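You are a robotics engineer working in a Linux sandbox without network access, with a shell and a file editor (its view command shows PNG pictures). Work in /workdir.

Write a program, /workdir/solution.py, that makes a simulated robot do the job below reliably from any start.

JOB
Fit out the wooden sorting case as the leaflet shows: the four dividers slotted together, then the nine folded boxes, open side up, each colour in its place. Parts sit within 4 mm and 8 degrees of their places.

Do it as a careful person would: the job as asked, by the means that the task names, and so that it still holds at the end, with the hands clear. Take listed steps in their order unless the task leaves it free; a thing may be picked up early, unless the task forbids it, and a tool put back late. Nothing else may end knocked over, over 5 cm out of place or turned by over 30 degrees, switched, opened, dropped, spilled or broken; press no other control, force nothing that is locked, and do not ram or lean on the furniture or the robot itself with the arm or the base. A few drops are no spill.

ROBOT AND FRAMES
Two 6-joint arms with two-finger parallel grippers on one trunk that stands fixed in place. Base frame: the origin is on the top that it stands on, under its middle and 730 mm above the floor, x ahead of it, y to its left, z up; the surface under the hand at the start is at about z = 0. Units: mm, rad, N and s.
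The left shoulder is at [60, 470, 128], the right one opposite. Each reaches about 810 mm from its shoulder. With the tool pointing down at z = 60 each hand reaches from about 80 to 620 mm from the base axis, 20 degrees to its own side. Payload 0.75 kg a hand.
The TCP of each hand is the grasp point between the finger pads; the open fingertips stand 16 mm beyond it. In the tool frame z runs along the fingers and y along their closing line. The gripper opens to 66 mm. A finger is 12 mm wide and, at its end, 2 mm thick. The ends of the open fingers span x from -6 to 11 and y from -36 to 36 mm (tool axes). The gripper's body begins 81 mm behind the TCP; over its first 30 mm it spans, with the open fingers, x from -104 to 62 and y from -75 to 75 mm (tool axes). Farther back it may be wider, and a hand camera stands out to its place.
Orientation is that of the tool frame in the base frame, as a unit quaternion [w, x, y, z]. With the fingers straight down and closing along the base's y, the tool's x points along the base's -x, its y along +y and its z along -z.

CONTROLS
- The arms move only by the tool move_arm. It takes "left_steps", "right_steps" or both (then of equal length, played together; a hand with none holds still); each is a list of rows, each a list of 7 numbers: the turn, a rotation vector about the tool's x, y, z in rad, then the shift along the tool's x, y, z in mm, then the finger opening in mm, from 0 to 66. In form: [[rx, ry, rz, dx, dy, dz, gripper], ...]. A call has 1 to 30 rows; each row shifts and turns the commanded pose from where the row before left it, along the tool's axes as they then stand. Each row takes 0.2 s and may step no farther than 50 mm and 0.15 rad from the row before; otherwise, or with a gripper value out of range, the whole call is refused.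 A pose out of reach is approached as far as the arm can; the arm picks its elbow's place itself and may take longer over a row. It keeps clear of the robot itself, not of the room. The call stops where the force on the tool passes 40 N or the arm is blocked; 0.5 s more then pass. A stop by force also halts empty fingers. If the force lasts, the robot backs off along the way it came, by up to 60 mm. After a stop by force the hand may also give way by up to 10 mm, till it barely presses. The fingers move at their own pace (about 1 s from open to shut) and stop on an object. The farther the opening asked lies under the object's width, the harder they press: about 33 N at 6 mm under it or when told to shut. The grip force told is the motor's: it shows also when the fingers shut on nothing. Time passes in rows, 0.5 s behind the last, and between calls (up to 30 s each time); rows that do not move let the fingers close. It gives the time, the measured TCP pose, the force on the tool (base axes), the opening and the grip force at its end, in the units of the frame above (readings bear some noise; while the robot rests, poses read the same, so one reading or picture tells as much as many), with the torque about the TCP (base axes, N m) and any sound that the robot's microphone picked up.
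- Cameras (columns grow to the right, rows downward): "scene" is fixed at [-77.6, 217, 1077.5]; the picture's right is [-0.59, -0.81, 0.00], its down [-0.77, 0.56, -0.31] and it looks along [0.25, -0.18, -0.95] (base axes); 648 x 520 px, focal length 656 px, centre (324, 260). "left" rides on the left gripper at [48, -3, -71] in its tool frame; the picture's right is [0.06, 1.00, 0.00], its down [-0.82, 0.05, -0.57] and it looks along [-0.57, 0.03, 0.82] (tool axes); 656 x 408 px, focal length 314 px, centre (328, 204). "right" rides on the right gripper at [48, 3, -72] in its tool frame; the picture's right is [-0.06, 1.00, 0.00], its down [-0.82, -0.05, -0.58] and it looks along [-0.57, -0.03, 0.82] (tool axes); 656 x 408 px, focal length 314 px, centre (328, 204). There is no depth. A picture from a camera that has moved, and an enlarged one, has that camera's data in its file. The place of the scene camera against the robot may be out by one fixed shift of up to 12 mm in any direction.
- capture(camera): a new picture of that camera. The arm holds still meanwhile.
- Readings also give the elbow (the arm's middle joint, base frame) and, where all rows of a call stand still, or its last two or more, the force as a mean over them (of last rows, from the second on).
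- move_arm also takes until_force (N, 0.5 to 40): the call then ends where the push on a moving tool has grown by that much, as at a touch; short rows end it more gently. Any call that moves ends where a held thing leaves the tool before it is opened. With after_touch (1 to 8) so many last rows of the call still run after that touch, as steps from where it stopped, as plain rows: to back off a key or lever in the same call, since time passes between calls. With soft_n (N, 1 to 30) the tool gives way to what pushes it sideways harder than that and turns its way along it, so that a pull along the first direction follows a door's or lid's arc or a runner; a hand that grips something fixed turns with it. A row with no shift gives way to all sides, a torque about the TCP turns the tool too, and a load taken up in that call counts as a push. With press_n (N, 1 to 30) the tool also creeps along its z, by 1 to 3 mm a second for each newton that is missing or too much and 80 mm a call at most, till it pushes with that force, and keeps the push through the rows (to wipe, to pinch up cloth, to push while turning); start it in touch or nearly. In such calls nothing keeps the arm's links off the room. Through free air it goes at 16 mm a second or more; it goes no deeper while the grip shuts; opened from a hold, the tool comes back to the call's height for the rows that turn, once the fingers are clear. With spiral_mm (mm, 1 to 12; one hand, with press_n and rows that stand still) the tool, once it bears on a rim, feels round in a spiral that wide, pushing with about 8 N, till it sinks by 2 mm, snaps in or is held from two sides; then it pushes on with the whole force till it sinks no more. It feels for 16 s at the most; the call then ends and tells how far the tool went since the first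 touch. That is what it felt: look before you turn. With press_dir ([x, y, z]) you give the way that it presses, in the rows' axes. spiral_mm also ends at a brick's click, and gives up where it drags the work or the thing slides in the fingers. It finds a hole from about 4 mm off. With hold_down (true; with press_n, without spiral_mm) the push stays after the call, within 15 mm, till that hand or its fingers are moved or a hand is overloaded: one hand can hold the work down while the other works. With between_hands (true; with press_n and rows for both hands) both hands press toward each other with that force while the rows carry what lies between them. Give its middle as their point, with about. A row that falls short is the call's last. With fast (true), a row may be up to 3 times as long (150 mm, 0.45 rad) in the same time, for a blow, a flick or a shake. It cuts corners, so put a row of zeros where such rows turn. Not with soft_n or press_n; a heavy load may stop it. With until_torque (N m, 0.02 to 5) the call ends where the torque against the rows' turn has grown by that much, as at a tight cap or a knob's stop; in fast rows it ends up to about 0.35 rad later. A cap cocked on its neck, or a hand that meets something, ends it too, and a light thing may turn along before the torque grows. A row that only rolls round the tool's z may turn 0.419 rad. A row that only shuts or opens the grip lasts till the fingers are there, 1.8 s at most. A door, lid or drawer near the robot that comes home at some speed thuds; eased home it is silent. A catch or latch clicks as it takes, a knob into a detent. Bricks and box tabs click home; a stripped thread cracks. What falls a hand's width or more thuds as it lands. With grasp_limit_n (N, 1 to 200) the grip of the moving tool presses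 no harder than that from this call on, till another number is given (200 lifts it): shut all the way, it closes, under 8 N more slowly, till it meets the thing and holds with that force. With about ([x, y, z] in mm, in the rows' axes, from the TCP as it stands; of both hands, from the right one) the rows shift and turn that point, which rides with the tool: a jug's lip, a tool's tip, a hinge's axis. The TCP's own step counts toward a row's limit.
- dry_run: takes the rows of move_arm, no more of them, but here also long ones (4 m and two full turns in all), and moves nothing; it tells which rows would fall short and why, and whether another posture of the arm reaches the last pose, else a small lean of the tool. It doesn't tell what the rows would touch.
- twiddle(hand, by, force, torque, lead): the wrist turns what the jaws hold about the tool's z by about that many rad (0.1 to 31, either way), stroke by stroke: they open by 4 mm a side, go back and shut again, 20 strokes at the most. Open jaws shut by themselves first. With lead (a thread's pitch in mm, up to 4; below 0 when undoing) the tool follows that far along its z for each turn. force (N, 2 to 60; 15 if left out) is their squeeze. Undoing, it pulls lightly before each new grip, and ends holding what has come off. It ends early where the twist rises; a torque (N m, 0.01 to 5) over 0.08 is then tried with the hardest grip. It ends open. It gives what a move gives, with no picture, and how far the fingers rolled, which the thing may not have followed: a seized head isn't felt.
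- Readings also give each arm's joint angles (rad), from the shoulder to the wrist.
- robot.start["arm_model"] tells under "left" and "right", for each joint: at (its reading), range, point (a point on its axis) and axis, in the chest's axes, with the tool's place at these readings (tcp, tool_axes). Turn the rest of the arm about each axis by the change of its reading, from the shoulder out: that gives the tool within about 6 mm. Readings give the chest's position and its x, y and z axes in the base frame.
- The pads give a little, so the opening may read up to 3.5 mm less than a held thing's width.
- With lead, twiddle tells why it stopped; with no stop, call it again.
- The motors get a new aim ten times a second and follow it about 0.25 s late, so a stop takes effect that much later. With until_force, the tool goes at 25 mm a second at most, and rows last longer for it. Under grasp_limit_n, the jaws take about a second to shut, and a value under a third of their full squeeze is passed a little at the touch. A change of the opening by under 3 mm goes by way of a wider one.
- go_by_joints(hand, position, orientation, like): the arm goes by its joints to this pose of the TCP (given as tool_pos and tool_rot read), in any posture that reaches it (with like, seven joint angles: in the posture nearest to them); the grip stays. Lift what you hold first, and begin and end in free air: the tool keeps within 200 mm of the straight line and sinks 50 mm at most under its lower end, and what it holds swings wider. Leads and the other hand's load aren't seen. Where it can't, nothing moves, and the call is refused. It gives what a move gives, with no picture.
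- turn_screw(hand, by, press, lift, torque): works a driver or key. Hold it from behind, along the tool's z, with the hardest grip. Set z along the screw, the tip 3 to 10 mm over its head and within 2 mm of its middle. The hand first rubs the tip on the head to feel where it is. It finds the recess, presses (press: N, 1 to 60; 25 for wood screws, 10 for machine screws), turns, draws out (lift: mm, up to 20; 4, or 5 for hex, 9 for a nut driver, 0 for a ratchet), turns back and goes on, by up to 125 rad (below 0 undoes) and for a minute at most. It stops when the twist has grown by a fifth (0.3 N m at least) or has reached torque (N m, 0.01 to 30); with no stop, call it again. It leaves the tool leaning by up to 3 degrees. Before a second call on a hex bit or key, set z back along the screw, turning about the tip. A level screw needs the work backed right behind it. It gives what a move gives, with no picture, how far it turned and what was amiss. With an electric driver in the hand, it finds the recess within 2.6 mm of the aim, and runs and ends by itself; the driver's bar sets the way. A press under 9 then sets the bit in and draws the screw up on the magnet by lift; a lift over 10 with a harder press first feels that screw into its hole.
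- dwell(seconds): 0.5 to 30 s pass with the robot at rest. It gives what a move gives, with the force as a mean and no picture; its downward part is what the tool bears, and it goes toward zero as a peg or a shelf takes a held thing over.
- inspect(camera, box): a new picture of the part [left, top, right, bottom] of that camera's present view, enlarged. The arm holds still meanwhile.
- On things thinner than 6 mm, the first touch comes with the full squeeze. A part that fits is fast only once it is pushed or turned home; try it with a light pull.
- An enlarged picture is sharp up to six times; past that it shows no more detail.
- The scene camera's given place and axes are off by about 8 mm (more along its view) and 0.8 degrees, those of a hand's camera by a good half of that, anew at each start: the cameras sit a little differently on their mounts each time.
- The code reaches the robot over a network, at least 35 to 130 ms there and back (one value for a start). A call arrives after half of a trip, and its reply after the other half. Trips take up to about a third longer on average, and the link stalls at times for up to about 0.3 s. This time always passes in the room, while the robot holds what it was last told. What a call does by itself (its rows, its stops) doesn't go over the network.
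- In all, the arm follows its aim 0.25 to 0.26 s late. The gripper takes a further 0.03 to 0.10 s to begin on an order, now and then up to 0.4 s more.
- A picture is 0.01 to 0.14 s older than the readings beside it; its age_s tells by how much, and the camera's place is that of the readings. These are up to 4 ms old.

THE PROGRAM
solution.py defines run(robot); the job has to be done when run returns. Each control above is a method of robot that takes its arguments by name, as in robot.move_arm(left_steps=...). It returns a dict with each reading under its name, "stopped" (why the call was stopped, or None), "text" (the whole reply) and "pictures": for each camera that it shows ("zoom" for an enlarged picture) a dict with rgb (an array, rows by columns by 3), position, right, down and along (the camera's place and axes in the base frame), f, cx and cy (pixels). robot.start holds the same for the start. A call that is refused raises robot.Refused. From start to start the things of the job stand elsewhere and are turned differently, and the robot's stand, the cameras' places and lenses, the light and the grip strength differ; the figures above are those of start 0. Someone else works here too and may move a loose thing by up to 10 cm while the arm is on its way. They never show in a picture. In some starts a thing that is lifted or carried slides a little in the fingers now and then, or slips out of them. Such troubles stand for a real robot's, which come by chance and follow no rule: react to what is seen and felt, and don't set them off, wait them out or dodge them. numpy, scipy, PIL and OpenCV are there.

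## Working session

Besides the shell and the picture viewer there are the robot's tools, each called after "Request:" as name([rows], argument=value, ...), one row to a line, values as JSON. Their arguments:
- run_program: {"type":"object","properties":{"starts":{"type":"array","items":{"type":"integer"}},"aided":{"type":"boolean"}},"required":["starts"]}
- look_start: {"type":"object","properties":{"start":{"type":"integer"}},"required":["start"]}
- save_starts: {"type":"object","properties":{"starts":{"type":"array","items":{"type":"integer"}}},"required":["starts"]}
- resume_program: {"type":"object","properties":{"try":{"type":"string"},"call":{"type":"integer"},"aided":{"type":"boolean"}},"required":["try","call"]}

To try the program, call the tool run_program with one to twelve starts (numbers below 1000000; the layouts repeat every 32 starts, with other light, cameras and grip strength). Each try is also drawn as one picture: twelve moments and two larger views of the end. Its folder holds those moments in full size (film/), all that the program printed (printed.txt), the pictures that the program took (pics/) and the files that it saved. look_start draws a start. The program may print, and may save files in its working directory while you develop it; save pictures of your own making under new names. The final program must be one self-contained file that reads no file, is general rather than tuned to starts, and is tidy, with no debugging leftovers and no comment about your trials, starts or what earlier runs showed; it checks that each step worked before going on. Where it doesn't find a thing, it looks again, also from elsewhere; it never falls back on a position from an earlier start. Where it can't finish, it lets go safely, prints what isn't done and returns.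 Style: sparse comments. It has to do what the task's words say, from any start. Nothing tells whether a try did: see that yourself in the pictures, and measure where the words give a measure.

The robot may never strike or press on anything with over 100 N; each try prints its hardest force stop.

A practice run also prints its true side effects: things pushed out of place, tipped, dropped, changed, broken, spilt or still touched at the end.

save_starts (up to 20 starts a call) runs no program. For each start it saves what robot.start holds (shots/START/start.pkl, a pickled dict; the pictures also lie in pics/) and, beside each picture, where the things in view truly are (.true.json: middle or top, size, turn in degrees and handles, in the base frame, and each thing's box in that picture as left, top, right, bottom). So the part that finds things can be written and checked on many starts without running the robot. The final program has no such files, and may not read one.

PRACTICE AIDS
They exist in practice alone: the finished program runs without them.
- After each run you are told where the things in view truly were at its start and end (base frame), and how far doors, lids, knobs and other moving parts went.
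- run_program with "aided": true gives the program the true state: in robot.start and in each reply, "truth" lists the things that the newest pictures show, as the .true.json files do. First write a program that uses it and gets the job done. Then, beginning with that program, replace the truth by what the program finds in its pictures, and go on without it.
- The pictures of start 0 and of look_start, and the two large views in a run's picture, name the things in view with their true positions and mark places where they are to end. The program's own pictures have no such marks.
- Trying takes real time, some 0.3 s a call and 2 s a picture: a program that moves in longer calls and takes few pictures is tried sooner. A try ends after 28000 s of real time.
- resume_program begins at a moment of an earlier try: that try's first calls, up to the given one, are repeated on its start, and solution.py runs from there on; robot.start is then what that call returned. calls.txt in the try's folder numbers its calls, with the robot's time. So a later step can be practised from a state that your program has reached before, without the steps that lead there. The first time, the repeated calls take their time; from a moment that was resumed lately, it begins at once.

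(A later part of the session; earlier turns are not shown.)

```bash
cd /workdir && cat src/40_view.py src/42_colour.py src/44_fit.py
```

```text
# ---------------------------------------------------------------- pictures

HAND_LENS, HAND_PICTURE = (313.9, 328.0, 204.0), (408, 656)


def clip_near(points, near=4.0):
    """The vertices of a convex piece (camera frame) once all behind the near plane is cut off."""
    front, back = points[points[:, 2] >= near], points[points[:, 2] < near]
    cuts = [a + (b - a) * (a[2] - near) / (a[2] - b[2]) for a in front for b in back]
    return np.vstack([front] + cuts)


class Camera:
    """A pinhole camera with a mask of what the robot's own parts leave free."""

    def __init__(self, pose, lens, size):
        self.pose, self.f, self.centre, self.size = pose, lens[0], np.array(lens[1:]), size
        self.free = np.ones(size, np.uint8)

    def project(self, points):
        d = (points - self.pose.p) @ self.pose.R
        return self.centre + self.f * d[..., :2] / np.maximum(d[..., 2:], 1e-3), d[..., 2]

    def rays(self, uv):
        return np.concatenate([(uv - self.centre) / self.f, np.ones_like(uv[..., :1])], -1) @ self.pose.R.T

    def on_plane(self, uv, z):
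        rays = self.rays(np.asarray(uv, float))
        return self.pose.p + rays * ((z - self.pose.p[2]) / np.minimum(rays[..., 2:], -1e-3))

    def cover(self, piece, margin=0):
        """The pixels of a convex piece."""
        mask = np.zeros(self.size, np.uint8)
        d = clip_near((piece - self.pose.p) @ self.pose.R)
        if len(d):
            uv = np.clip(self.centre + self.f * d[:, :2] / d[:, 2:], -3e4, 3e4)
            hull = cv2.convexHull(np.round(uv - 0.5).astype(np.int32))
            cv2.fillConvexPoly(mask, hull, 1)
            if margin:
                cv2.polylines(mask, [hull], True, 1, 2 * int(margin))
        return mask

    def hide(self, pieces, margin):
        for piece in pieces:
            self.free &= 1 - self.cover(piece, margin)

    def sees(self, points, blockers=()):
        uv, depth = self.project(points)
        seen = (depth > 15) & np.all((uv > 2) & (uv < np.array(self.size[::-1]) - 2), axis=1)
        seen[seen] = self.free[uv[seen, 1].astype(int), uv[seen, 0].astype(int)] > 0
        for thing in blockers:
            local = thing.pose.inv()
            origin = local @ self.pose.p
            rays = local @ points[seen] - origin
            near = entries(origin, rays, thing.shape.bounds[None]) < 1
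            if near.any():
                near[near] = entries(origin, rays[near], thing.shape.solids, 0.25) < 1
                seen[seen] = ~near
        return seen


def told_pose(picture):
    u, _, vt = np.linalg.svd(np.column_stack([picture["right"], picture["down"], picture["along"]]))
    return Pose(picture["position"], u @ vt)


# Hue in degrees, saturation, and brightness against the mat's, once the mat has its true tint.
MAT_TINT = np.array([0.92, 1.0, 1.06])
GATES = {"red": [((-12, 11), (0.5, 2), (0.55, 9))],
         "orange": [((16, 40), (0.54, 2), (0.85, 9))],
         "yellow": [((42, 68), (0.55, 2), (0.65, 9))],
         "green": [((76, 118), (0.45, 2), (0.45, 9))],
         "teal": [((152, 189), (0.32, 2), (0.55, 9))],
         "blue": [((198, 230), (0.48, 2), (0.5, 9))],
         "purple": [((246, 283), (0.28, 2), (0.45, 9))],
         "pink": [((303, 346), (0.28, 2), (0.7, 9))],
         "white": [(None, (-1, 0.135), (1.4, 9)), (None, (-1, 0.065), (0.65, 9)),
                   ((0, 60), (-1, 0.16), (0.65, 1.5))],
         "dark": [((-8, 27), (0.11, 0.61), (0.12, 1.45))],
         "wood": [((27, 66), (0.12, 0.57), (0.65, 9)), ((27, 66), (0.04, 0.3), (1.8, 9))],
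         "mat": [((180, 236), (0.06, 0.26), (0.35, 1.5))]}


def between(x, limits, soft):
    return np.clip(np.minimum(x - limits[0], limits[1] - x) / (2 * soft) + 0.5, 0, 1)


def gate(hsv, hues, saturations, brightnesses):
    hue, saturation, brightness = hsv
    passed = between(saturation, saturations, 0.03) * between(brightness, brightnesses, 0.12)
    if hues:
        middle = (hues[0] + hues[1]) / 2
        passed *= between(wrap(hue - middle, 360) + middle, hues, 3)
    return passed


def balanced_hsv(rgb, gains):
    """A burnt-out channel counts as the brightest, and what colour is left there counts double."""
    balanced, burnt = (rgb * gains / 255).astype(np.float32), rgb > 248
    balanced = np.where(burnt, balanced.max(2, keepdims=True), balanced)
    hue, saturation, value = cv2.split(cv2.cvtColor(balanced, cv2.COLOR_RGB2HSV))
    saturation += np.minimum(saturation, 0.09) * burnt.any(2)
    sparse = [plane[::4, ::4] for plane in (hue, saturation, value)]
    for colour, ratio in (("mat", 1.0), ("wood", 1.9)):
        found = sparse[2][gate(sparse, *GATES[colour][0][:2], (0.2, 9)) > 0.9]
        if len(found) > 400:
            return hue, saturation, value / np.percentile(found, 60) * ratio
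    return hue, saturation, value / 0.43


def white_balance(views):
    """Gains that give the mat, the largest dull area in the middle of the table, its true tint."""
    pixels = []
    for view in views:
        points = lattice(((150, -250, MAT_TOP), (480, 350, MAT_TOP)), 6)
        pixels.append(view.values(view.rgb, view.project(points[view.sees(points)])[0][:, None])[:, 0] + 1)
    pixels = np.vstack(pixels)
    tints = pixels / pixels[:, 1:2]
    tints = tints[(tints[:, 0] < 1.2 * tints[:, 2]) & (pixels[:, 1] > 45) & (pixels[:, 1] < 170)]
    tint = np.median(tints, 0)
    gains = MAT_TINT / np.median(tints[norm(tints - tint) < 0.06], 0)
    return gains / gains.mean()


class View(Camera):
    """A picture from a hand's camera, placed by the arm's present calibration."""

    def __init__(self, arm, picture, others=()):
        self.arm, self.width, self.others = arm, arm.width, others
        self.q = arm.solve(told_pose(picture) @ CAMERA_MOUNT[arm.side].inv())
        self.rgb = cv2.GaussianBlur(np.asarray(picture["rgb"], np.float32), (0, 0), 0.7)
        super().__init__(None, (picture["f"], picture["cx"], picture["cy"]), self.rgb.shape[:2])
        self.maps = {}
        self.place()

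    def place(self):
        tool = self.arm.true(self.q)
        self.pose, self.free = tool @ self.arm.mount, np.ones(self.size, np.uint8)
        self.hide([tool @ piece for piece in finger_pieces(self.width)], self.f * self.arm.doubt)
        self.hide([thing.corners() for thing in self.others], self.f * self.arm.doubt / 2)

    def moved(self, pose):
        view = copy.copy(self)
        view.pose = pose
        return view

    def hsv(self):
        return balanced_hsv(self.rgb, self.arm.gains)

    def like(self, colour):
        """How much each pixel looks like a colour, or like any of several that are named together."""
        if colour not in self.maps:
            gates = [limits for name in colour.split() for limits in GATES[name]]
            self.maps[colour] = np.max([gate(self.hsv, *limits) for limits in gates], 0).astype(np.float32)
        return self.maps[colour]

    def values(self, image, uv, border=cv2.BORDER_REPLICATE):
        at = (uv - 0.5).astype(np.float32).reshape(len(uv), -1, 2)
        return cv2.remap(image, at, None, cv2.INTER_LINEAR, borderMode=border).reshape(uv.shape[:-1] + image.shape[2:])

    def profiles(self, image, uv, normal, steps, along):
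        """The image across each edge point, averaged along the edge."""
        tangent = normal[:, ::-1] * (1, -1)
        at = uv[:, None, None] + normal[:, None, None] * steps[:, None, None] + tangent[:, None, None] * along[:, None]
        return self.values(image, at).mean(2)

    def nearest_edges(self, uv, normal, reach):
        """How far along each normal the likeliest edge lies, and how clear it is."""
        steps = np.arange(-reach - 1, reach + 1.01, 0.5)
        profile = self.profiles(self.rgb, uv, normal, steps, np.arange(-1.5, 2))
        slope = norm(profile[:, 2:] - profile[:, :-2])
        offset, height = peaks(slope, steps[1:-1], reach)
        return offset, ramp(height, 2.5, 14)

    def nearest_outline(self, colour, uv, normal, reach):
        """The same for where a colour ends, going outward."""
        steps = np.arange(-reach - 4, reach + 4.01)
        profile = self.profiles(self.like(colour), uv, normal, steps, np.array([-1.0, 1.0]))
        free = self.values(self.free, uv[:, None] + normal[:, None] * steps[:, None], cv2.BORDER_CONSTANT)
        inside, outside = profile[:, :-6] + profile[:, 1:-5] + profile[:, 2:-4], \
            profile[:, 4:-2] + profile[:, 5:-1] + profile[:, 6:]
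        offset, height = peaks(np.maximum(inside - outside, 0) / 3 * free[:, 6:] * free[:, :-6], steps[3:-3], reach)
        return offset, ramp(height, 0.15, 0.5)


def peaks(strength, steps, reach):
    a, b, c = strength[:, :-2], strength[:, 1:-1], strength[:, 2:]
    merit = np.where((b >= c) & (b > a), np.sqrt(b) * np.exp(-0.5 * (steps[1:-1] / reach) ** 2), 0)
    best = np.arange(len(merit)), merit.argmax(1)
    share = 0.5 * (a - c)[best] / np.minimum((a - 2 * b + c)[best], -1e-6)
    return steps[1:-1][best[1]] + np.clip(share, -1, 1) * (steps[1] - steps[0]), b[best] * (merit[best] > 0)


# ---------------------------------------------------------------- fitting shapes to pictures

def sigmas(shift, turn):
    return np.r_[np.broadcast_to(shift, 3), np.broadcast_to(turn, 3) * DEG].astype(float)


FIXED, SLACK = sigmas(1e-3, 1e-4), sigmas(0.4, 0.08)


def measure(view, thing, reach, outline, blockers):
    """Edge points of a thing in a view: where they are, how they move the picture, how far off they show."""
    eye = thing.pose.inv() @ view.pose.p
    step = float(np.clip(np.round(5 * norm(eye) / view.f), 1, 8))
    points, directions = thing.shape.silhouette(eye, 1.5 * step) if outline else thing.shape.samples(step)
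    points, directions = thing.pose @ points, directions @ thing.pose.R.T
    seen = view.sees(points, blockers if outline else [thing, *blockers])
    points, directions = points[seen], directions[seen]
    if not len(points):
        return points, points, np.zeros(0), np.zeros(0)
    scale = view.f / norm(eye)
    reach = max(3, round(reach * scale)) if outline else reach + round(thing.shape.rough * scale)
    uv, depth = view.project(points)
    normal = unit(view.project(points + 0.1 * directions)[0] - uv)[:, ::-1] * (-1, 1)
    if outline:
        middle = view.project(thing.pose @ thing.shape.bounds.mean(0))[0]
        normal *= np.where(np.sum((uv - middle) * normal, 1) < 0, -1, 1)[:, None]
        offset, weight = view.nearest_outline(thing.shape.colour, uv, normal, reach)
    else:
        offset, weight = view.nearest_edges(uv, normal, reach)
    gradient = np.c_[view.f * normal, -np.sum(normal * (uv - view.centre), 1)] / depth[:, None] @ view.pose.R.T
    return points, gradient, offset, weight


class Match:
    """A thing's pose, and the cameras', adjusted till its edges lie on those in the pictures.

    spread is the doubt about the thing's pose along its own axes, slack that about each camera's.
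    It is first drawn to the outline of its colour (reaches in mm), then to single edges (in pixels).
    """

    def __init__(self, thing, views, spread, slack=SLACK, blockers=(), outline=(), edges=(3, 2, 1.5)):
        self.thing, self.views, self.blockers = thing.at(thing.pose), list(views), blockers
        prior = np.diag(np.r_[spread, np.tile(slack, len(views))] ** -2.0)
        x = np.zeros(len(prior))
        for reach, by_colour in [(r, True) for r in outline] + [(r, False) for r in edges]:
            J, offset, weight, pixels = self.linearise(reach, by_colour)
            scale = np.hypot(0.7, pixels * reach / 4) if by_colour else \
                np.hypot(max(reach / 4, 0.4), pixels * thing.shape.rough)
            change = np.zeros(len(x))
            for loose in (3, 2, 1, 1):
                trust = weight / (1 + ((offset - J @ change) / (loose * scale)) ** 2) / scale ** 2
                self.information = (J.T * trust) @ J
                change = np.linalg.solve(self.information + prior, (J.T * trust) @ offset - prior @ x)
            x += change
            self.thing.pose = thing.pose @ Pose(x[:3], rot(x[3:6]))
            self.views = [view.moved(view.pose.nudged(twist)) for view, twist in zip(views, x[6:].reshape(-1, 6))]
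        self.pose, self.count = self.thing.pose, len(offset)
        self.hits = np.sqrt(weight) * np.exp(-0.5 * ((offset - J @ change) / (1.4 * scale)) ** 2)
        self.support, self.merit = self.hits.sum() / max(self.count, 1), np.sum(self.hits - 0.42)
        self.strain = x @ prior @ x
        self.doubt = np.sqrt(np.diag(np.linalg.inv(self.information + prior)))[:6]

    def fill(self):
        """How much of the thing's visible body has its colour."""
        points = self.pose @ self.thing.shape.core
        shown = [view.values(view.like(self.thing.shape.colour), view.project(points[seen])[0][:, None])[:, 0]
                 for view in self.views for seen in [view.sees(points, self.blockers)] if seen.any()]
        return np.concatenate(shown).mean() if shown else 0.0

    def linearise(self, reach, outline):
        rows, pose = [], self.thing.pose
        for k, view in enumerate(self.views):
            points, gradient, offset, weight = measure(view, self.thing, reach, outline, self.blockers)
            J = np.zeros((len(points), 6 + 6 * len(self.views)))
            J[:, :6] = np.c_[gradient @ pose.R, np.cross(points - pose.p, gradient) @ pose.R]
            J[:, 6 * k + 6:6 * k + 12] = -np.c_[gradient, np.cross(points - view.pose.p, gradient)]
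            rows.append((J, offset, weight, norm(gradient)))
        return (np.concatenate(column) for column in zip(*rows))


def from_above(view, image, z, step):
    """An image laid out on a level plane; returns it with the mask of what is seen and the grid."""
    x, y = (np.arange(low, high, step) for low, high in TABLE)
    grid = np.stack(np.broadcast_arrays(x[None], y[:, None], z), -1)
    uv, depth = view.project(grid)
    uv = np.clip(uv, -1e4, 1e4)
    seen = view.values(view.free, uv, cv2.BORDER_CONSTANT) * (depth > 20) * (norm(grid - view.pose.p) < 3.2 * view.pose.p[2])
    return view.values(image, uv) * seen, seen.astype(np.float32), grid


def best_places(signs, grid, pattern, yaws, least, apart, count):
    """Where a map of +1 (the colour), -1 (not) and 0 (unseen) agrees best with a pattern, and how well."""
    step = grid[0, 1, 0] - grid[0, 0, 0]
    rows, columns = np.nonzero(signs > 0)
    if not len(rows):
        return []
    size, wanted, unwanted = pattern
    half = int(size / step)
    part = np.s_[max(rows.min() - half, 0):rows.max() + half, max(columns.min() - half, 0):columns.max() + half]
    signs, grid = signs[part].astype(np.float32), grid[part]
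    across, along = np.mgrid[-half:half + 1, -half:half + 1] * step
    scores = []
    for yaw in yaws:
        x, y = along * np.cos(yaw) + across * np.sin(yaw), np.abs(across * np.cos(yaw) - along * np.sin(yaw))
        inside, outside = wanted(x, y), unwanted(x, y)
        kernel = (inside / inside.sum() - outside / outside.sum()).astype(np.float32)
        scores.append(cv2.filter2D(signs, -1, kernel, borderType=cv2.BORDER_CONSTANT))
    best, which, places = np.max(scores, 0), np.argmax(scores, 0), []
    while len(places) < count and best.max() > least:
        at = np.unravel_index(best.argmax(), best.shape)
        place = level(*grid[at], yaws[which[at]])
        places.append(place)
        best[np.all(np.abs(place.inv() @ grid)[..., :2] < apart, axis=-1) & (np.abs(wrap(yaws[which] - place.yaw, np.pi)) < 0.3)
             | (norm(grid - place.p) < min(apart))] = 0
    return places


def within(x, y, long, wide):
    return (np.abs(x) < long) & (y < wide)


CASE_PATTERN = (175, lambda x, y: 1.4 * within(x, y, 100, 100) - within(x, y, 75, 75),
                lambda x, y: within(x, y, 124, 124) & ~within(x, y, 104, 104))
MAT_PATTERN = (490, lambda x, y: within(x, y, 262, 350) & ~within(x - 40, y, 262, 310),
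               lambda x, y: within(x + 50, y, 262, 400) & ~within(x, y, 273, 360))
LEAFLET_PATTERN = (260, lambda x, y: within(x - 20, y, 16, 200),
                   lambda x, y: within(x + 14, y, 10, 210) | within(x - 10, np.abs(y - 240), 20, 20))
BOX_PATTERN = (66, lambda x, y: within(x, y, 25, 25), lambda x, y: within(x, y, 46, 46) & ~within(x, y, 38, 38))
STRIP_PATTERN = (116, lambda x, y: within(x, y, 92, 2.6),
                 lambda x, y: within(x, np.abs(y - 17), 92, 1.4) | within(np.abs(x) - 106, y, 8, 4))


def guesses(view, thing, z, hidden=()):
    """Level poses at height z where a view shows something of this thing's colour and size."""
    pattern, step, yaws, least, apart, count = {
        "case": (CASE_PATTERN, 5.0, np.arange(0, 90, 5), 0.55, (45, 45), 3),
        "box": (BOX_PATTERN, 3.0, np.arange(0, 90, 15), 0.75, (30, 30), 3),
        "divider": (STRIP_PATTERN, 2.5, np.arange(0, 180, 3), 0.55, (110, 9), 4)}[thing.kind]
    image = view.like(thing.shape.colour).copy()
    for other in hidden:
        image *= 1 - view.cover(other.corners(), 1 if other.kind != "leaflet" else 5)
    found, seen, grid = from_above(view, image, z, step)
    if thing.kind == "divider":
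        found = cv2.dilate(found, np.ones((2, 2))) * seen
    return best_places(2 * found - seen, grid, pattern, yaws * DEG, least, apart, count)


def fused_place(views, colour, z, pattern):
    """The best place of a large pattern, square to the robot or nearly, in all views together."""
    maps = [from_above(view, view.like(colour), z, 6.0) for view in views]
    found, seen = (np.sum([m[k] for m in maps], 0) for k in (0, 1))
    places = best_places((2 * found - seen) / np.maximum(seen, 1), maps[0][2], pattern, np.arange(-24, 25, 2) * DEG,
                         0.5, (50, 50), 1)
    return places[0] if places else None
```

```bash
cd /workdir && cat src/60_world.py src/65_calib.py
```

```text
# ---------------------------------------------------------------- the table and the ways across it

class World:
    """The arms and the things, as far as they are known."""

    def __init__(self, robot):
        self.robot = robot
        self.arms = [Arm(robot, side) for side in ("left", "right")]
        self.case, self.mat = Thing("case", case_shape()), Thing("mat", mat_shape())
        self.leaflet = Thing("leaflet", leaflet_shape())
        self.strips = [Thing(colour + " divider", strip_shape(colour)) for colour in ("dark", "dark", "white", "white")]
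        self.boxes = [Thing(colour + " box", box_shape(colour)) for row in LAYOUT for colour in row]
        self.parts = self.strips + self.boxes
        self.seats, self.strays, self.bumps = {}, set(), []
        self.fixtures = [block(((-24, -24, 0), (24, 24, 900))), block(((-52, -52, 0), (52, 52, 24)))]
        for arm in self.arms:
            self.fixtures += [block(((-95, -95, 0), (95, 95, 24)), Pose(arm.shoulder * (1, 1, 0))),
                              block(((-68, -68, 0), (68, 68, 160)), Pose(arm.shoulder * (1, 1, 0)))]

    def other(self, arm):
        return self.arms[arm is self.arms[0]]

    def put(self, thing, pose):
        """Notes a thing's pose; what is seated in the case goes with it."""
        thing.pose = pose
        self.strays.discard(thing)
        if thing is self.case:
            for part, seat in self.seats.items():
                part.pose = pose @ seat

    def seat(self, part, place):
        """Notes a part's place in the case, or with None that it has none; what is in it helps to find the case."""
        self.seats.pop(part, None)
        if place:
            self.seats[part] = place
            self.put(part, self.case.pose @ place)
        grid = self.strips if all(strip in self.seats for strip in self.strips) else []
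        self.case.shape = case_shape(" ".join(["wood"] + [seated.shape.colour for seated in self.seats]),
                                     [self.seats[strip] @ edge for strip in grid for edge in strip.shape.edges
                                      if edge[:, 2].min() > STRIP_HIGH / 2 - 0.1])

    def things(self, skip=()):
        return [t for t in [self.case, self.leaflet] + self.parts if t.pose and t not in skip]

    def obstacles(self, skip=()):
        behind = [block(((-900, 285, 0), (900, 500, 900)), self.mat.pose @ level(0, 0, 0, -np.pi / 2))] \
            if self.mat.pose else []
        return self.things(skip) + self.fixtures + self.bumps + behind

    def ground(self, points):
        """The height of the mat or the table under each point."""
        if not self.mat.pose:
            return np.full(points.shape[:-1], MAT_TOP)
        return MAT_TOP * np.all(np.abs(self.mat.pose.inv() @ points)[..., :2] < self.mat.shape.bounds[1, :2], axis=-1)

    def lying(self, part, pose):
        """The nearest pose in which a part lies flat on the ground."""
        R = squared_to(pose.R, UP)
        return Pose((*pose.p[:2], self.ground(pose.p) + np.abs(R[2]) @ part.shape.bounds[1]), R)

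    def room(self, arm, path, width, obstacles, laden=True):
        """The arm's clearance from these obstacles at each of the joint readings; all but the fingers need more."""
        points = np.array([arm.body(q, width, laden) for q in path])
        flat = points.reshape(-1, 3)
        room = np.full(len(flat), 150.0)
        low, high = flat.min(0) - 100, flat.max(0) + 100
        for thing in obstacles:
            ends = thing.corners()
            if np.all(ends.max(0) > low) and np.all(ends.min(0) < high):
                near = np.all((flat > ends.min(0) - 100) & (flat < ends.max(0) + 100), axis=1)
                if near.any():
                    room[near] = np.minimum(room[near], thing.gaps(flat[near]))
        room = room.reshape(len(path), -1)
        room[:, -BULKY_POINTS:] -= 8
        return room.min(1)

    def clearance(self, arm, path, width=None):
        obstacles = self.obstacles([a.held for a in self.arms]) + [block(((-900, -900, -99), (900, 900, MAT_TOP)))]
        return self.room(arm, path, arm.width if width is None else width, obstacles)

    def apart(self, arm, path):
        """The arm's clearance from the other one."""
        other = self.other(arm)
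        fingers = block(((-24, -other.width / 2 - 25, -81), (33, other.width / 2 + 25, 17)), other.pose)
        return self.room(arm, path, arm.width, other.limbs() + [fingers] + [other.held] * bool(other.held))


def densify(arm, path, step):
    dense = [path[0]]
    for a, b in zip(path, path[1:]):
        count = int(max(norm(arm.tool(b).p - arm.tool(a).p), 150 * np.abs(b - a).max()) / step) + 1
        dense += [a + (b - a) * (k + 1) / count for k in range(count)]
    return dense


def effort(a, b):
    return norm((np.asarray(a) - b) * (1.5, 1.5, 1.2, 0.7, 0.7, 0.45))


class Pilot:
    """Moves the arms through free air."""

    def __init__(self, world):
        self.world = world
        self.chance = np.random.default_rng(0)

    def routes(self, arm, goal):
        start, end = arm.pose, arm.true(goal)
        yield arm.line(start, end, 40)
        yield [goal]
        for height in (25, 60, 120, 200):
            top = min(start.p[2], end.p[2]) + height
            a, b = (pose.raised(max(top - pose.p[2], 0)) for pose in (start, end))
            ends = [arm.joints_for(a), arm.joints_for(b)]
            if all(q is not None for q in ends):
                across = arm.line(a, b, 40)
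                yield across and ends[:1] + across + [goal]
                yield ends + [goal]
        for spread in np.linspace(0.15, 0.7, 40):
            detour = self.chance.normal(size=6) * spread * (0.7, 0.7, 0.7, 0.5, 0.5, 1.0) - (0, spread / 2, 0, 0, 0, 0)
            shares = (0.5,) if spread < 0.3 else (0.1, 0.9)
            yield [np.clip(arm.q + (goal - arm.q) * s + detour, *JOINT_RANGE.T) for s in shares] + [goal]

    def is_clear(self, arm, dense, room, margin):
        """The margin may be short at the ends only, and has to grow away from them."""
        run = np.r_[0, np.cumsum(norm(np.diff([arm.tool(q).p for q in dense], axis=0)))]
        return np.all(room >= np.minimum(margin, np.minimum(room[0] + 0.1 * run, room[-1] + 0.1 * (run[-1] - run)) - 2))

    def travel(self, arm, goal, margin=18, may_ask=True):
        """Takes the arm to these joint readings; the other arm makes way if it has to."""
        world = self.world
        may_ask = may_ask and not world.other(arm).busy
        if may_ask and world.apart(arm, [goal])[0] < 35:
            self.park(world.other(arm))
        blocked = 0
        for route in self.routes(arm, goal):
            if not route:
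                continue
            dense = densify(arm, [arm.q] + route, 22)
            if not self.is_clear(arm, dense, world.clearance(arm, dense), margin):
                continue
            if self.is_clear(arm, dense, world.apart(arm, dense), 35):
                return self.follow(arm, route)
            blocked += 1
            if may_ask and blocked > 2:
                break
        if not (may_ask and blocked):
            raise Trouble(f"no clear way for the {arm.side} arm")
        self.park(world.other(arm))
        return self.travel(arm, goal, margin, False)

    def follow(self, arm, route):
        if not arm.aim_known:
            arm.resync()
        stopped = arm.play(route)
        if stopped:
            raise Trouble(f"the {arm.side} arm was stopped on its way: {stopped}")

    def settle(self, arm, pose, tolerance, tries=4):
        """Eases the tool down to a pose, again and again till the fingertips, or the corners of what they hold,
        land within a tolerance along their own axes. The misses correct the aim."""
        q = arm.joints_for(pose)
        if q is None:
            raise Trouble(f"the {arm.side} arm does not reach")
        frame, points = (arm.hold, corners(arm.held.shape.bounds)) if arm.held else (Pose(FINGERTIP), np.zeros(3))
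        for _ in range(tries):
            self.follow(arm, [q + BACK_OFF * share for share in (1, 1, 0.5, 0.2, 0.07, 0)])
            miss = arm.tool(arm.q).minus(arm.tool(q))
            arm.aim = arm.solve(arm.tool(arm.aim).nudged(miss * (0.8 if norm(miss[:3]) > 3.5 else 0.35)))
            if np.all(np.abs((pose @ frame).inv() @ arm.pose @ frame @ points - points) < tolerance):
                break

    def slide(self, arm, pose, step=8):
        """Goes straight to a pose, slowly at both ends; tells why it stopped early, if it did."""
        path = arm.line(arm.pose, pose, step)
        if not path:
            raise Trouble(f"the {arm.side} arm does not reach")
        path.insert(0, arm.q + (path[0] - arm.q) * 0.25)
        path[-1:] = [path[-2] + (path[-1] - path[-2]) * share for share in (0.65, 1)]
        return arm.play(path)

    def park(self, arm):
        self.travel(arm, arm.joints_for(Pose((240, np.sign(arm.shoulder[1]) * 480, 260), DOWN)), may_ask=False)

    def viewpoints(self, arm, target, distances, slopes):
        """Joint readings at which the target shows in the part of the picture that the fingers leave free."""
        found = []
        for distance, slope in itertools.product(distances, slopes):
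            for bearing in np.arange(1 if slope == 90 else 12) * 30 * DEG:
                turn = rot_z(bearing) @ rot_y((90 - slope) * DEG)
                for spin in np.arange(12) * 30 * DEG:
                    camera = Pose(target + turn[:, 2] * distance, turn @ DOWN @ rot_z(spin) @ rot_x(-19 * DEG))
                    q = arm.joints_for(camera @ arm.mount.inv())
                    if q is not None and q[2] > 0.55:
                        found.append(q)
        return found


# ---------------------------------------------------------------- calibration

def cross_matrix(v):
    return np.cross(np.eye(3), v)


class Calibration:
    """Finds the errors of each arm's foot, joints and camera mount from sightings of the case and the fingers."""

    DOUBT = np.r_[sigmas(1.5, (0.35, 0.35, 0.01)), np.array([1.2, 0.6, 0.6, 2.5, 1.0, 3.0]) * DEG, sigmas(4, 0.35)]

    def __init__(self, world):
        self.world, self.errors = world, np.zeros((2, 18))
        self.sightings, self.mounts, self.misfits = [], {}, np.zeros(0)

    def columns(self, arm):
        first = 18 * self.world.arms.index(arm)
        return slice(first, first + 18)

    def jacobian(self, arm, q):
        """How the camera moves against the case with all errors, and with the case's own place."""
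        tool = arm.true(q)
        eye = tool @ arm.mount.p
        J = np.zeros((6, 39))
        own = J[:, self.columns(arm)]
        own[:, :6] = np.eye(6)
        own[:3, 3:6] = -cross_matrix(eye - arm.shoulder)
        own[:, 6:12] = arm.jacobian(q + arm.offsets, eye)
        own[:3, 12:15] = own[3:, 15:] = tool.R
        J[0, 36] = J[1, 37] = -1
        J[:, 38] = -np.r_[np.cross(UP, eye - self.world.case.pose.p), UP]
        return J

    @staticmethod
    def weight(match, slack):
        return np.linalg.inv(np.linalg.inv(match.information[6:, 6:] + np.diag(sigmas(50, 10) ** -2)) + np.diag(slack ** 2))

    def add_case(self, match):
        view, case = match.views[0], self.world.case
        case.pose = case.pose or match.pose
        self.sightings.append((view.arm, view.q, match.pose.inv() @ view.pose, self.weight(match, sigmas(0.3, 0.05))))

    def add_fingers(self, match):
        self.mounts[match.views[0].arm] = match.views[0].pose, self.weight(match, sigmas(0.15, 0.05))

    def solve(self):
        case, prior = self.world.case, np.r_[self.DOUBT, self.DOUBT, 1e3, 1e3, 10] ** -2.0
        for tolerance in (1e6, 1e4, 300, 50, 30, 30):
            H, b, misfits = np.diag(prior), -prior * np.r_[self.errors.ravel(), 0, 0, 0], []
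            for arm, q, camera, weight in self.sightings:
                J, off = self.jacobian(arm, q), (case.pose @ camera).minus(arm.true(q) @ arm.mount)
                misfits.append(off @ weight @ off)
                weighted = J.T @ weight / (1 + misfits[-1] / tolerance)
                H, b = H + weighted @ J, b + weighted @ off
            for arm, (mount, weight) in self.mounts.items():
                at = slice(self.columns(arm).stop - 6, self.columns(arm).stop)
                H[at, at] += weight
                b[at] += weight @ mount.minus(arm.mount)
            change = np.linalg.solve(H, b)
            self.errors += change[:36].reshape(2, 18)
            if case.pose:
                case.pose = case.pose.nudged(np.r_[change[36:38], 0, 0, 0, change[38]])
            for arm, error in zip(self.world.arms, self.errors):
                arm.base = Pose(arm.shoulder).nudged(error[:6]) @ Pose(-arm.shoulder)
                arm.offsets, arm.mount = error[6:12].copy(), CAMERA_MOUNT[arm.side].nudged(error[12:])
        self.information, self.misfits = H, np.array(misfits)
```

```bash
cd /workdir && cat src/70_eyes.py
```

```text
# ---------------------------------------------------------------- looking

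SURVEY = np.array([[-1.32, 0.19, 1.02, 0.6, 1.73, 1.98], [-0.94, -0.33, 1.61, 0.62, 1.75, 1.82],
                   [0.4, -0.81, 1.9, -0.48, 1.65, -2.36]])
LOOSE = {"case": sigmas((12, 12, 2), (1, 1, 5)), "box": sigmas((12, 12, 6), (10, 10, 20)),
         "divider": sigmas((15, 6, 6), (5, 4, 4))}
NEARBY = {"case": sigmas((3, 3, 1.5), (0.4, 0.4, 1)), "box": sigmas(3, 4), "divider": sigmas((6, 3, 3), (3, 1.5, 1.5))}
QUARTER = level(0, 0, 0, np.pi / 2)


def believable(match):
    if match.thing.kind == "case":
        return match.count >= 50 and match.support > (0.62 if match.strain < 2 else 0.74)
    support, fill, count = (0.5, 0.6, 14) if match.thing.kind == "box" else (0.48, 0.5, 22)
    return match.count >= count and match.support > support and match.fill > fill


def perches(part):
    """How a part may sit against its place: right in it, or else caught on the way down."""
    if part.kind == "box":
        return [Pose(), Pose(UP * STRIP_HIGH)] + [Pose(UP * 7.4, rot(rot_z(k * np.pi / 2)[0] * 17.6 * DEG)) for k in range(4)]
    return [Pose(UP * (a + b) / 2, rot_y((a - b) / STRIP_LENGTH[part.shape.colour]))
            for a, b in itertools.product((0, 5, 10, STRIP_HIGH), repeat=2)]


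def overlap(a, b):
    return np.mean(b.gaps(a.pose @ a.shape.core) < 2) > 0.4


def quarters(pose, like):
    """The pose of a square thing, turned by quarters so that it comes nearest to another."""
    return pose @ level(0, 0, 0, np.round((like.yaw - pose.yaw) / (np.pi / 2)) * np.pi / 2)


class Eyes:
    """Takes pictures and keeps the world's things where the pictures show them."""

    def __init__(self, world, pilot):
        self.world, self.pilot = world, pilot
        self.sights = collections.defaultdict(lambda: collections.deque(maxlen=3))

    def look(self, arm, points=None):
        """A picture, enlarged around some points if they are given."""
        robot, other = self.world.robot, self.world.other(arm)
        if points is None:
            picture = robot.capture(camera=arm.side)["pictures"][arm.side]
        else:
            uv = self.preview(arm, arm.q).project(points)[0]
            size = np.array(HAND_PICTURE[::-1])
            low, high = np.clip(uv.min(0) - 12, 0, size - 60), np.clip(uv.max(0) + 12, 60, size)
            picture = robot.inspect(camera=arm.side, box=np.r_[low, high].round().tolist())["pictures"]["zoom"]
        return View(arm, picture, other.limbs() + other.fingers())

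    def preview(self, arm, q):
        camera = Camera(arm.mount, HAND_LENS, HAND_PICTURE)
        camera.hide(finger_pieces(arm.width), 6)
        camera.pose = arm.true(q) @ arm.mount
        return camera

    def blockers(self, thing):
        return self.world.things([thing]) + self.world.fixtures

    def vantage(self, arm, points, distances, slopes, cost, blockers=(), margin=35, enough=0.9):
        """The cheapest clear joint readings from which the camera sees enough of some points."""
        camera, best = self.preview(arm, arm.q), (0.4 * enough, None)
        for q in sorted(self.pilot.viewpoints(arm, points.mean(0), distances, slopes), key=cost):
            camera.pose = arm.true(q) @ arm.mount
            if camera.sees(points).mean() <= best[0]:
                continue
            share = camera.sees(points, blockers).mean()
            if share > best[0] and self.world.clearance(arm, [q])[0] > margin and \
                    (not self.world.other(arm).busy or self.world.apart(arm, [q])[0] > 55):
                best = share, q
                if share >= enough:
                    break
        if best[1] is None:
            raise Trouble(f"the {arm.side} camera finds no place to look from")
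        return best[1]

    # ------------------------------------------------------------ getting its bearings

    def survey(self, arm):
        views = []
        for q in SURVEY * (1 if arm.shoulder[1] > 0 else np.array([-1, 1, 1, -1, 1, -1])):
            self.pilot.travel(arm, q)
            views.append(self.look(arm))
        return views

    def sight_fingers(self, views):
        """The camera's mount, from the fingers' outline in the brightest of several pictures."""
        view = views[0].moved(CAMERA_MOUNT[views[0].arm.side])
        view.rgb, view.free = np.max([v.rgb for v in views], 0), np.ones_like(view.free)
        fingers = Thing("fingers", fingers_shape(view.width), Pose())
        return max((Match(fingers, [view.moved(view.pose.shifted(shift))], FIXED, sigmas(6, 0.4), edges=(14, 8, 4, 2, 1.5))
                    for shift in lattice(((-4, -4, 0), (4, 4, 0)), 4)), key=lambda match: match.merit)

    def sight_case(self, view):
        """The camera's place against the case, however far off it may be; None if the case isn't clear."""
        case, blockers = self.world.case, self.blockers(self.world.case)

        def fit(pose, start, outline, edges):
            return Match(case.at(pose), [start], FIXED, sigmas(25, 4), blockers, outline, edges + (3, 2, 1.5))

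        places = [level(*guess.p[:2], MAT_TOP, guess.yaw) for guess in guesses(view, case, MAT_TOP + CASE_RIM - 4)]
        places = [quarters(place, case.pose) for place in places] + [case.pose] if case.pose else places
        matches = [fit(place, view, *reaches) for place in places
                   for reaches in (((30, 20, 20, 12, 12, 6), (4,)), ((), (12, 8, 5)))]
        for _ in range(2):
            best = max(matches, key=lambda match: match.merit, default=None)
            if not best or best.support > 0.93:
                break
            matches = [best] + [fit(best.pose @ Pose(shift), best.views[0], (), (7, 5))
                                for shift in lattice(((-8, -8, 0), (8, 8, 0)), 8)]
        best = max(matches, key=lambda match: match.merit, default=None)
        return best if best and best.support > 0.77 and best.count > 80 else None

    def calibrate(self, calibration, views):
        """Adds what some views show of the case; returns how strongly they confirm where its deep grooves are."""
        votes = 0
        for view in views:
            view.place()
            match = self.sight_case(view)
            if match:
                calibration.add_case(match)
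                calibration.solve()
                votes += match.merit - Match(match.thing.at(match.pose @ QUARTER), match.views, FIXED, SLACK, match.blockers).merit
        return votes

    def telling_view(self, calibration, arm, tried):
        """The view of the case that tells most about the arm's errors, for little travel."""
        doubt, scale = np.linalg.inv(calibration.information), 1 / sigmas(0.6, 0.1)

        def cost(q):
            J = calibration.jacobian(arm, q) * scale[:, None]
            gain = np.linalg.slogdet(np.eye(6) + J @ doubt @ J.T)[1]
            return 1.2 * effort(q, arm.q) + 3 * max(abs(q[3]) - 0.8, 0) + 9 * sum(effort(q, old) < 0.4 for old in tried) - gain

        case = self.world.case
        return self.vantage(arm, case.pose @ case.shape.core, (240, 300), (90, 72, 55), cost, margin=60, enough=0.6)

    def get_bearings(self):
        """Calibrates both arms and finds everything; tells whether the sightings of the case agree."""
        world, calibration, views, votes = self.world, Calibration(self.world), [], 0
        for thing in [world.case] + world.parts:
            thing.pose = None
        for arm in world.arms:
            self.pilot.park(world.other(arm))
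            own = self.survey(arm)
            arm.gains = white_balance(own)
            fingers = self.sight_fingers(own)
            if fingers.support > 0.7:
                calibration.add_fingers(fingers)
                calibration.solve()
                arm.doubt = 0.014
            votes += self.calibrate(calibration, own)
            views += own
        if not world.case.pose:
            return False
        self.find_room(views)
        for arm in world.arms[::-1]:
            tried = []
            while len(tried) < 10 and sum(sighting[0] is arm for sighting in calibration.sightings) < 7:
                tried.append(self.telling_view(calibration, arm, tried))
                self.pilot.travel(arm, tried[-1], 45)
                votes += self.calibrate(calibration, [self.look(arm)])
            self.pilot.park(arm)
        if votes < 0:
            world.case.pose = world.case.pose @ QUARTER
        self.find_room(views)
        for part in world.boxes + world.strips:
            self.find(part, views)
        self.find_bumps(views)
        return all(sum(s[0] is arm and misfit < 60 for s, misfit in zip(calibration.sightings, calibration.misfits)) >= 5
                   for arm in world.arms)

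    def find_room(self, views):
        """The mat and the leaflet."""
        world = self.world
        for view in views:
            view.place()
        place = fused_place(views, "mat", MAT_TOP, MAT_PATTERN)
        if place:
            mat = Match(world.mat.at(place.raised(-MAT_TOP)), views, sigmas((10, 10, 0.1), (0.01, 0.01, 2)),
                        sigmas(1, 0.2), world.things(), (14, 8, 4), ())
            world.mat.pose = mat.pose
        place = fused_place(views, "white", MAT_TOP, LEAFLET_PATTERN)
        if place:
            sheet = world.leaflet.at(place @ Pose((0, 0, 4), rot_y(-LEAFLET_SLOPE)))
            world.leaflet.pose = Match(sheet, views, sigmas((4, 12, 8), (2, 2, 1)), sigmas(1, 0.2), (), (14, 8, 4), ()).pose

    def find_bumps(self, views):
        """The small wooden holders on the mat."""
        world, found, seen = self.world, 0, 0
        for view in views:
            wood, shown, grid = from_above(view, view.like("wood"), MAT_TOP + 4, 3.0)
            found, seen = found + wood, seen + shown
        _, _, stats, centres = cv2.connectedComponentsWithStats((found > 0.4 * seen + 0.1).astype(np.uint8))
        places = [grid[0, 0] * (1, 1, 0) + (3 * x, 3 * y, MAT_TOP) for (x, y), s in zip(centres, stats)
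                  if 6 < s[cv2.CC_STAT_AREA] and max(s[2:4]) < 13]
        world.bumps = [block(((-10, -10, 0), (10, 10, 6)), Pose(p)) for p in places
                       if world.ground(p) > 0 and all(thing.gaps(p[None])[0] > 12 for thing in world.things(world.strips))]

    # ------------------------------------------------------------ finding and following things

    def rests(self, part, guess):
        """The ways a part may lie at a guessed place."""
        def at(height, yaw=0.0, roll=0.0):
            return level(*guess.p[:2], ground + height, guess.yaw + yaw) @ Pose(R=rot_x(roll))

        ground = self.world.ground(guess @ corners(part.shape.bounds * (0.8, 0.8, 0))).mean()
        if part.kind == "case":
            return [quarters(at(0), part.pose)]
        if part.kind == "box":
            return [at(BOX_HIGH / 2)] + [at(BOX_WIDE / 2, k * np.pi / 4, np.pi / 2) for k in range(4)]
        return [at(STRIP_HIGH / 2), at(STRIP_THICK / 2, 0, np.pi / 2)]

    def refine(self, thing, pose, views, spread, outline, edges=(3, 2, 1.5)):
        """Fits a thing from a first pose, either way up."""
        if thing.kind == "case":
            return [Match(thing.at(pose), views, spread, SLACK, self.around_case(pose), outline, edges)]
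        blockers = self.blockers(thing)
        views = [view for view in views if view.sees(pose @ thing.shape.core, blockers).mean() > 0.2]
        if not views:
            return []
        standing = thing.kind == "divider" and abs(pose.R[2, 2]) > 0.75
        firm = np.where(np.arange(6) == 3, 0.002 if standing else 1, 1)
        match = Match(thing.at(pose), views, spread * firm, SLACK, blockers, outline, edges)
        turned = Match(thing.at(match.pose @ Pose(R=rot_x(np.pi))), views, NEARBY[thing.kind] * firm, SLACK, blockers)
        turned.strain += match.strain
        return [match, turned]

    def refine_lying(self, part, pose, views):
        """The same for a part that lies flat on the ground."""
        flat, sight = self.world.lying(part, pose), pose.p - views[0].pose.p
        flat.p[:2] += sight[:2] / sight[2] * (flat.p[2] - pose.p[2])
        upright = np.abs(flat.R[2]) > 0.5
        spread = np.where(np.r_[upright, ~upright], sigmas(1.5, 0.8), LOOSE[part.kind])
        return self.refine(part, flat, views, spread, (9, 5, 3)) + self.refine(part, flat, views, spread, (), (7, 4, 3, 2, 1.5))

    def likeliest(self, matches):
        """The best believable match; lying flat and being the right way up have the benefit of the doubt."""
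        def worth(match):
            if match.thing.kind == "case":
                return match.merit - match.strain / 2
            off = np.abs(match.pose.minus(self.world.lying(match.thing, match.pose)))
            flat = off[2] < 4 and norm(off[3:]) < 3 * DEG
            return match.merit + match.count * (0.08 * (flat + match.pose.R[2, 2]) + 0.2 * (match.fill - 1)) - match.strain / 2

        return max(filter(believable, matches), key=worth, default=None)

    def perch(self, part, target, views):
        """Measures a part that should be in its place; tells whether it is seen in it or on it."""
        spread, outline, edges = (sigmas((2, 2, 0.3), (0.5, 0.5, 2)), (5, 3, 2, 2), ()) if part.kind == "box" else \
            (sigmas((1, 0.4, 0.2), (1, 0.1, 0.3)), (), (5, 3, 2, 1.5))
        around = [t for t in (self.world.case, *self.world.seats) if t is not part]
        matches = [Match(part.at(target @ perch), views, spread, sigmas(0.01, 0.001), around, outline, edges)
                   for perch in perches(part)]
        best = max(matches, key=lambda m: m.support + 0.03 * (m is matches[0]) - m.strain / 2 / max(m.count, 1))
        if believable(best):
            self.world.put(part, best.pose)
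        return believable(best)

    def align(self, view):
        """The view, moved till it shows the case where that is known to be; None if the case is not there."""
        case = self.world.case
        match = max((Match(case, [view], FIXED, sigmas(3, 0.4), self.blockers(case), edges=first + (3, 2, 1.5))
                     for first in ((), (9, 5))), key=lambda m: m.merit)
        return match.views[0] if believable(match) else None

    def around_case(self, pose):
        """What may hide the case's edges, were it at this pose."""
        world = self.world
        return [t.at(pose @ world.seats[t]) if t in world.seats else t for t in self.blockers(world.case)]

    def find(self, thing, views):
        """Looks for a thing everywhere in the views; tells whether it was found."""
        world, matches, explained = self.world, [], []
        alike = [t for t in world.things([thing]) if t.shape.colour == thing.shape.colour or t is world.leaflet]
        for view in views:
            for guess in guesses(view, thing, 18, alike):
                if any(norm(guess.p - g.p) < 12 and (thing.kind != "divider" or abs(wrap(guess.yaw - g.yaw, np.pi)) < 0.1)
                       for g in explained):
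                    continue
                raised = thing.kind != "case" and world.case.gaps(guess @ lattice(thing.shape.bounds, 30)).min() < 25
                for pose, lift in itertools.product(self.rests(thing, guess), (0, 10, 22) if raised else (0,)):
                    sight = pose.p - view.pose.p
                    pose = pose.shifted(sight / sight[2] * lift)
                    match = self.likeliest(self.refine(thing, pose, views, LOOSE[thing.kind], (12, 7, 4)))
                    if match and not any(overlap(match.thing, other) for other in alike):
                        matches.append(match)
                        explained.append(guess)
        if matches:
            world.put(thing, self.likeliest(matches).pose)
            self.track(thing, views)
        return bool(matches)

    def track(self, thing, views):
        """Measures a thing that should be about where it was; tells whether it is."""
        pose = thing.pose
        best = self.likeliest(
            self.refine(thing, pose, views, NEARBY[thing.kind], ()) +
            self.refine(thing, pose, views, LOOSE[thing.kind], (14, 9, 5, 3)) +
            (self.refine(thing, pose, views, NEARBY["case"], (), (9, 5, 3, 2, 1.5)) if thing.kind == "case" else
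             self.refine_lying(thing, pose, views)))
        if best:
            self.world.put(thing, best.pose)
        return bool(best)

    def locate(self, thing, arm=None):
        """Looks at a thing, from new places if need be; returns the view that shows it, if one does."""
        world, sights = self.world, self.sights[thing]
        free = [a for a in world.arms if not a.busy]
        blockers = [t for t in self.blockers(thing) if t not in world.seats] + \
            [t for a in world.arms if a.busy for t in a.limbs()]

        def cost(q):
            sight = unit((arm.true(q) @ arm.mount).p - thing.pose.p)
            end_on = 3 * ramp(-abs(sight @ thing.pose.R[:, 1]), -0.5, -0.2) if thing.kind == "divider" else 0
            return effort(q, arm.q) + 2.5 * (1 - sight[2]) + end_on + sum(2 * ramp(sight @ old, 0.8, 0.97) for old in sights)

        for distance in (230, 320, 390) if thing.pose else ():
            arm = arm or min(free, key=lambda a: norm(thing.pose.p - a.shoulder))
            self.open_wide(arm)
            points = thing.pose @ (thing.shape.core * 1.1)
            try:
                self.pilot.travel(arm, self.vantage(arm, points, (distance + 50 * (thing.kind == "case"),),
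                                                    (90, 75, 58, 44), cost, blockers, enough=0.97 if thing.kind == "divider" else 0.9), 25)
            except Trouble:
                continue
            view = self.look(arm)
            sights.append(unit(view.pose.p - thing.pose.p))
            if self.track(thing, [view]) or self.find(thing, [view]):
                return view
        for arm in free:
            self.open_wide(arm)
            if self.find(thing, self.survey(arm)):
                return None
        raise Trouble(f"the {thing.name} is not to be seen")

    def open_wide(self, arm):
        if arm.grip < OPEN:
            arm.set_grip(OPEN)

    def review(self, view, skip):
        """Notices other loose parts that a view shows to have been moved."""
        world = self.world
        for part in world.parts:
            if part.pose and part not in skip and part not in world.seats and norm(part.pose.p - view.pose.p) < 330 \
                    and not self.shows(part, view, 13) and not self.find(part, [view]):
                world.strays.add(part)

    def shows(self, part, view, tolerance=3):
        """False if the view should show a part's colour at its place and does not."""
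        points = part.pose @ part.shape.core
        seen = view.sees(points, self.blockers(part))
        near = cv2.dilate(view.like(part.shape.colour), np.ones((tolerance, tolerance)))
        return seen.mean() < 0.3 or view.values(near, view.project(points[seen])[0][:, None]).mean() > 0.6
```

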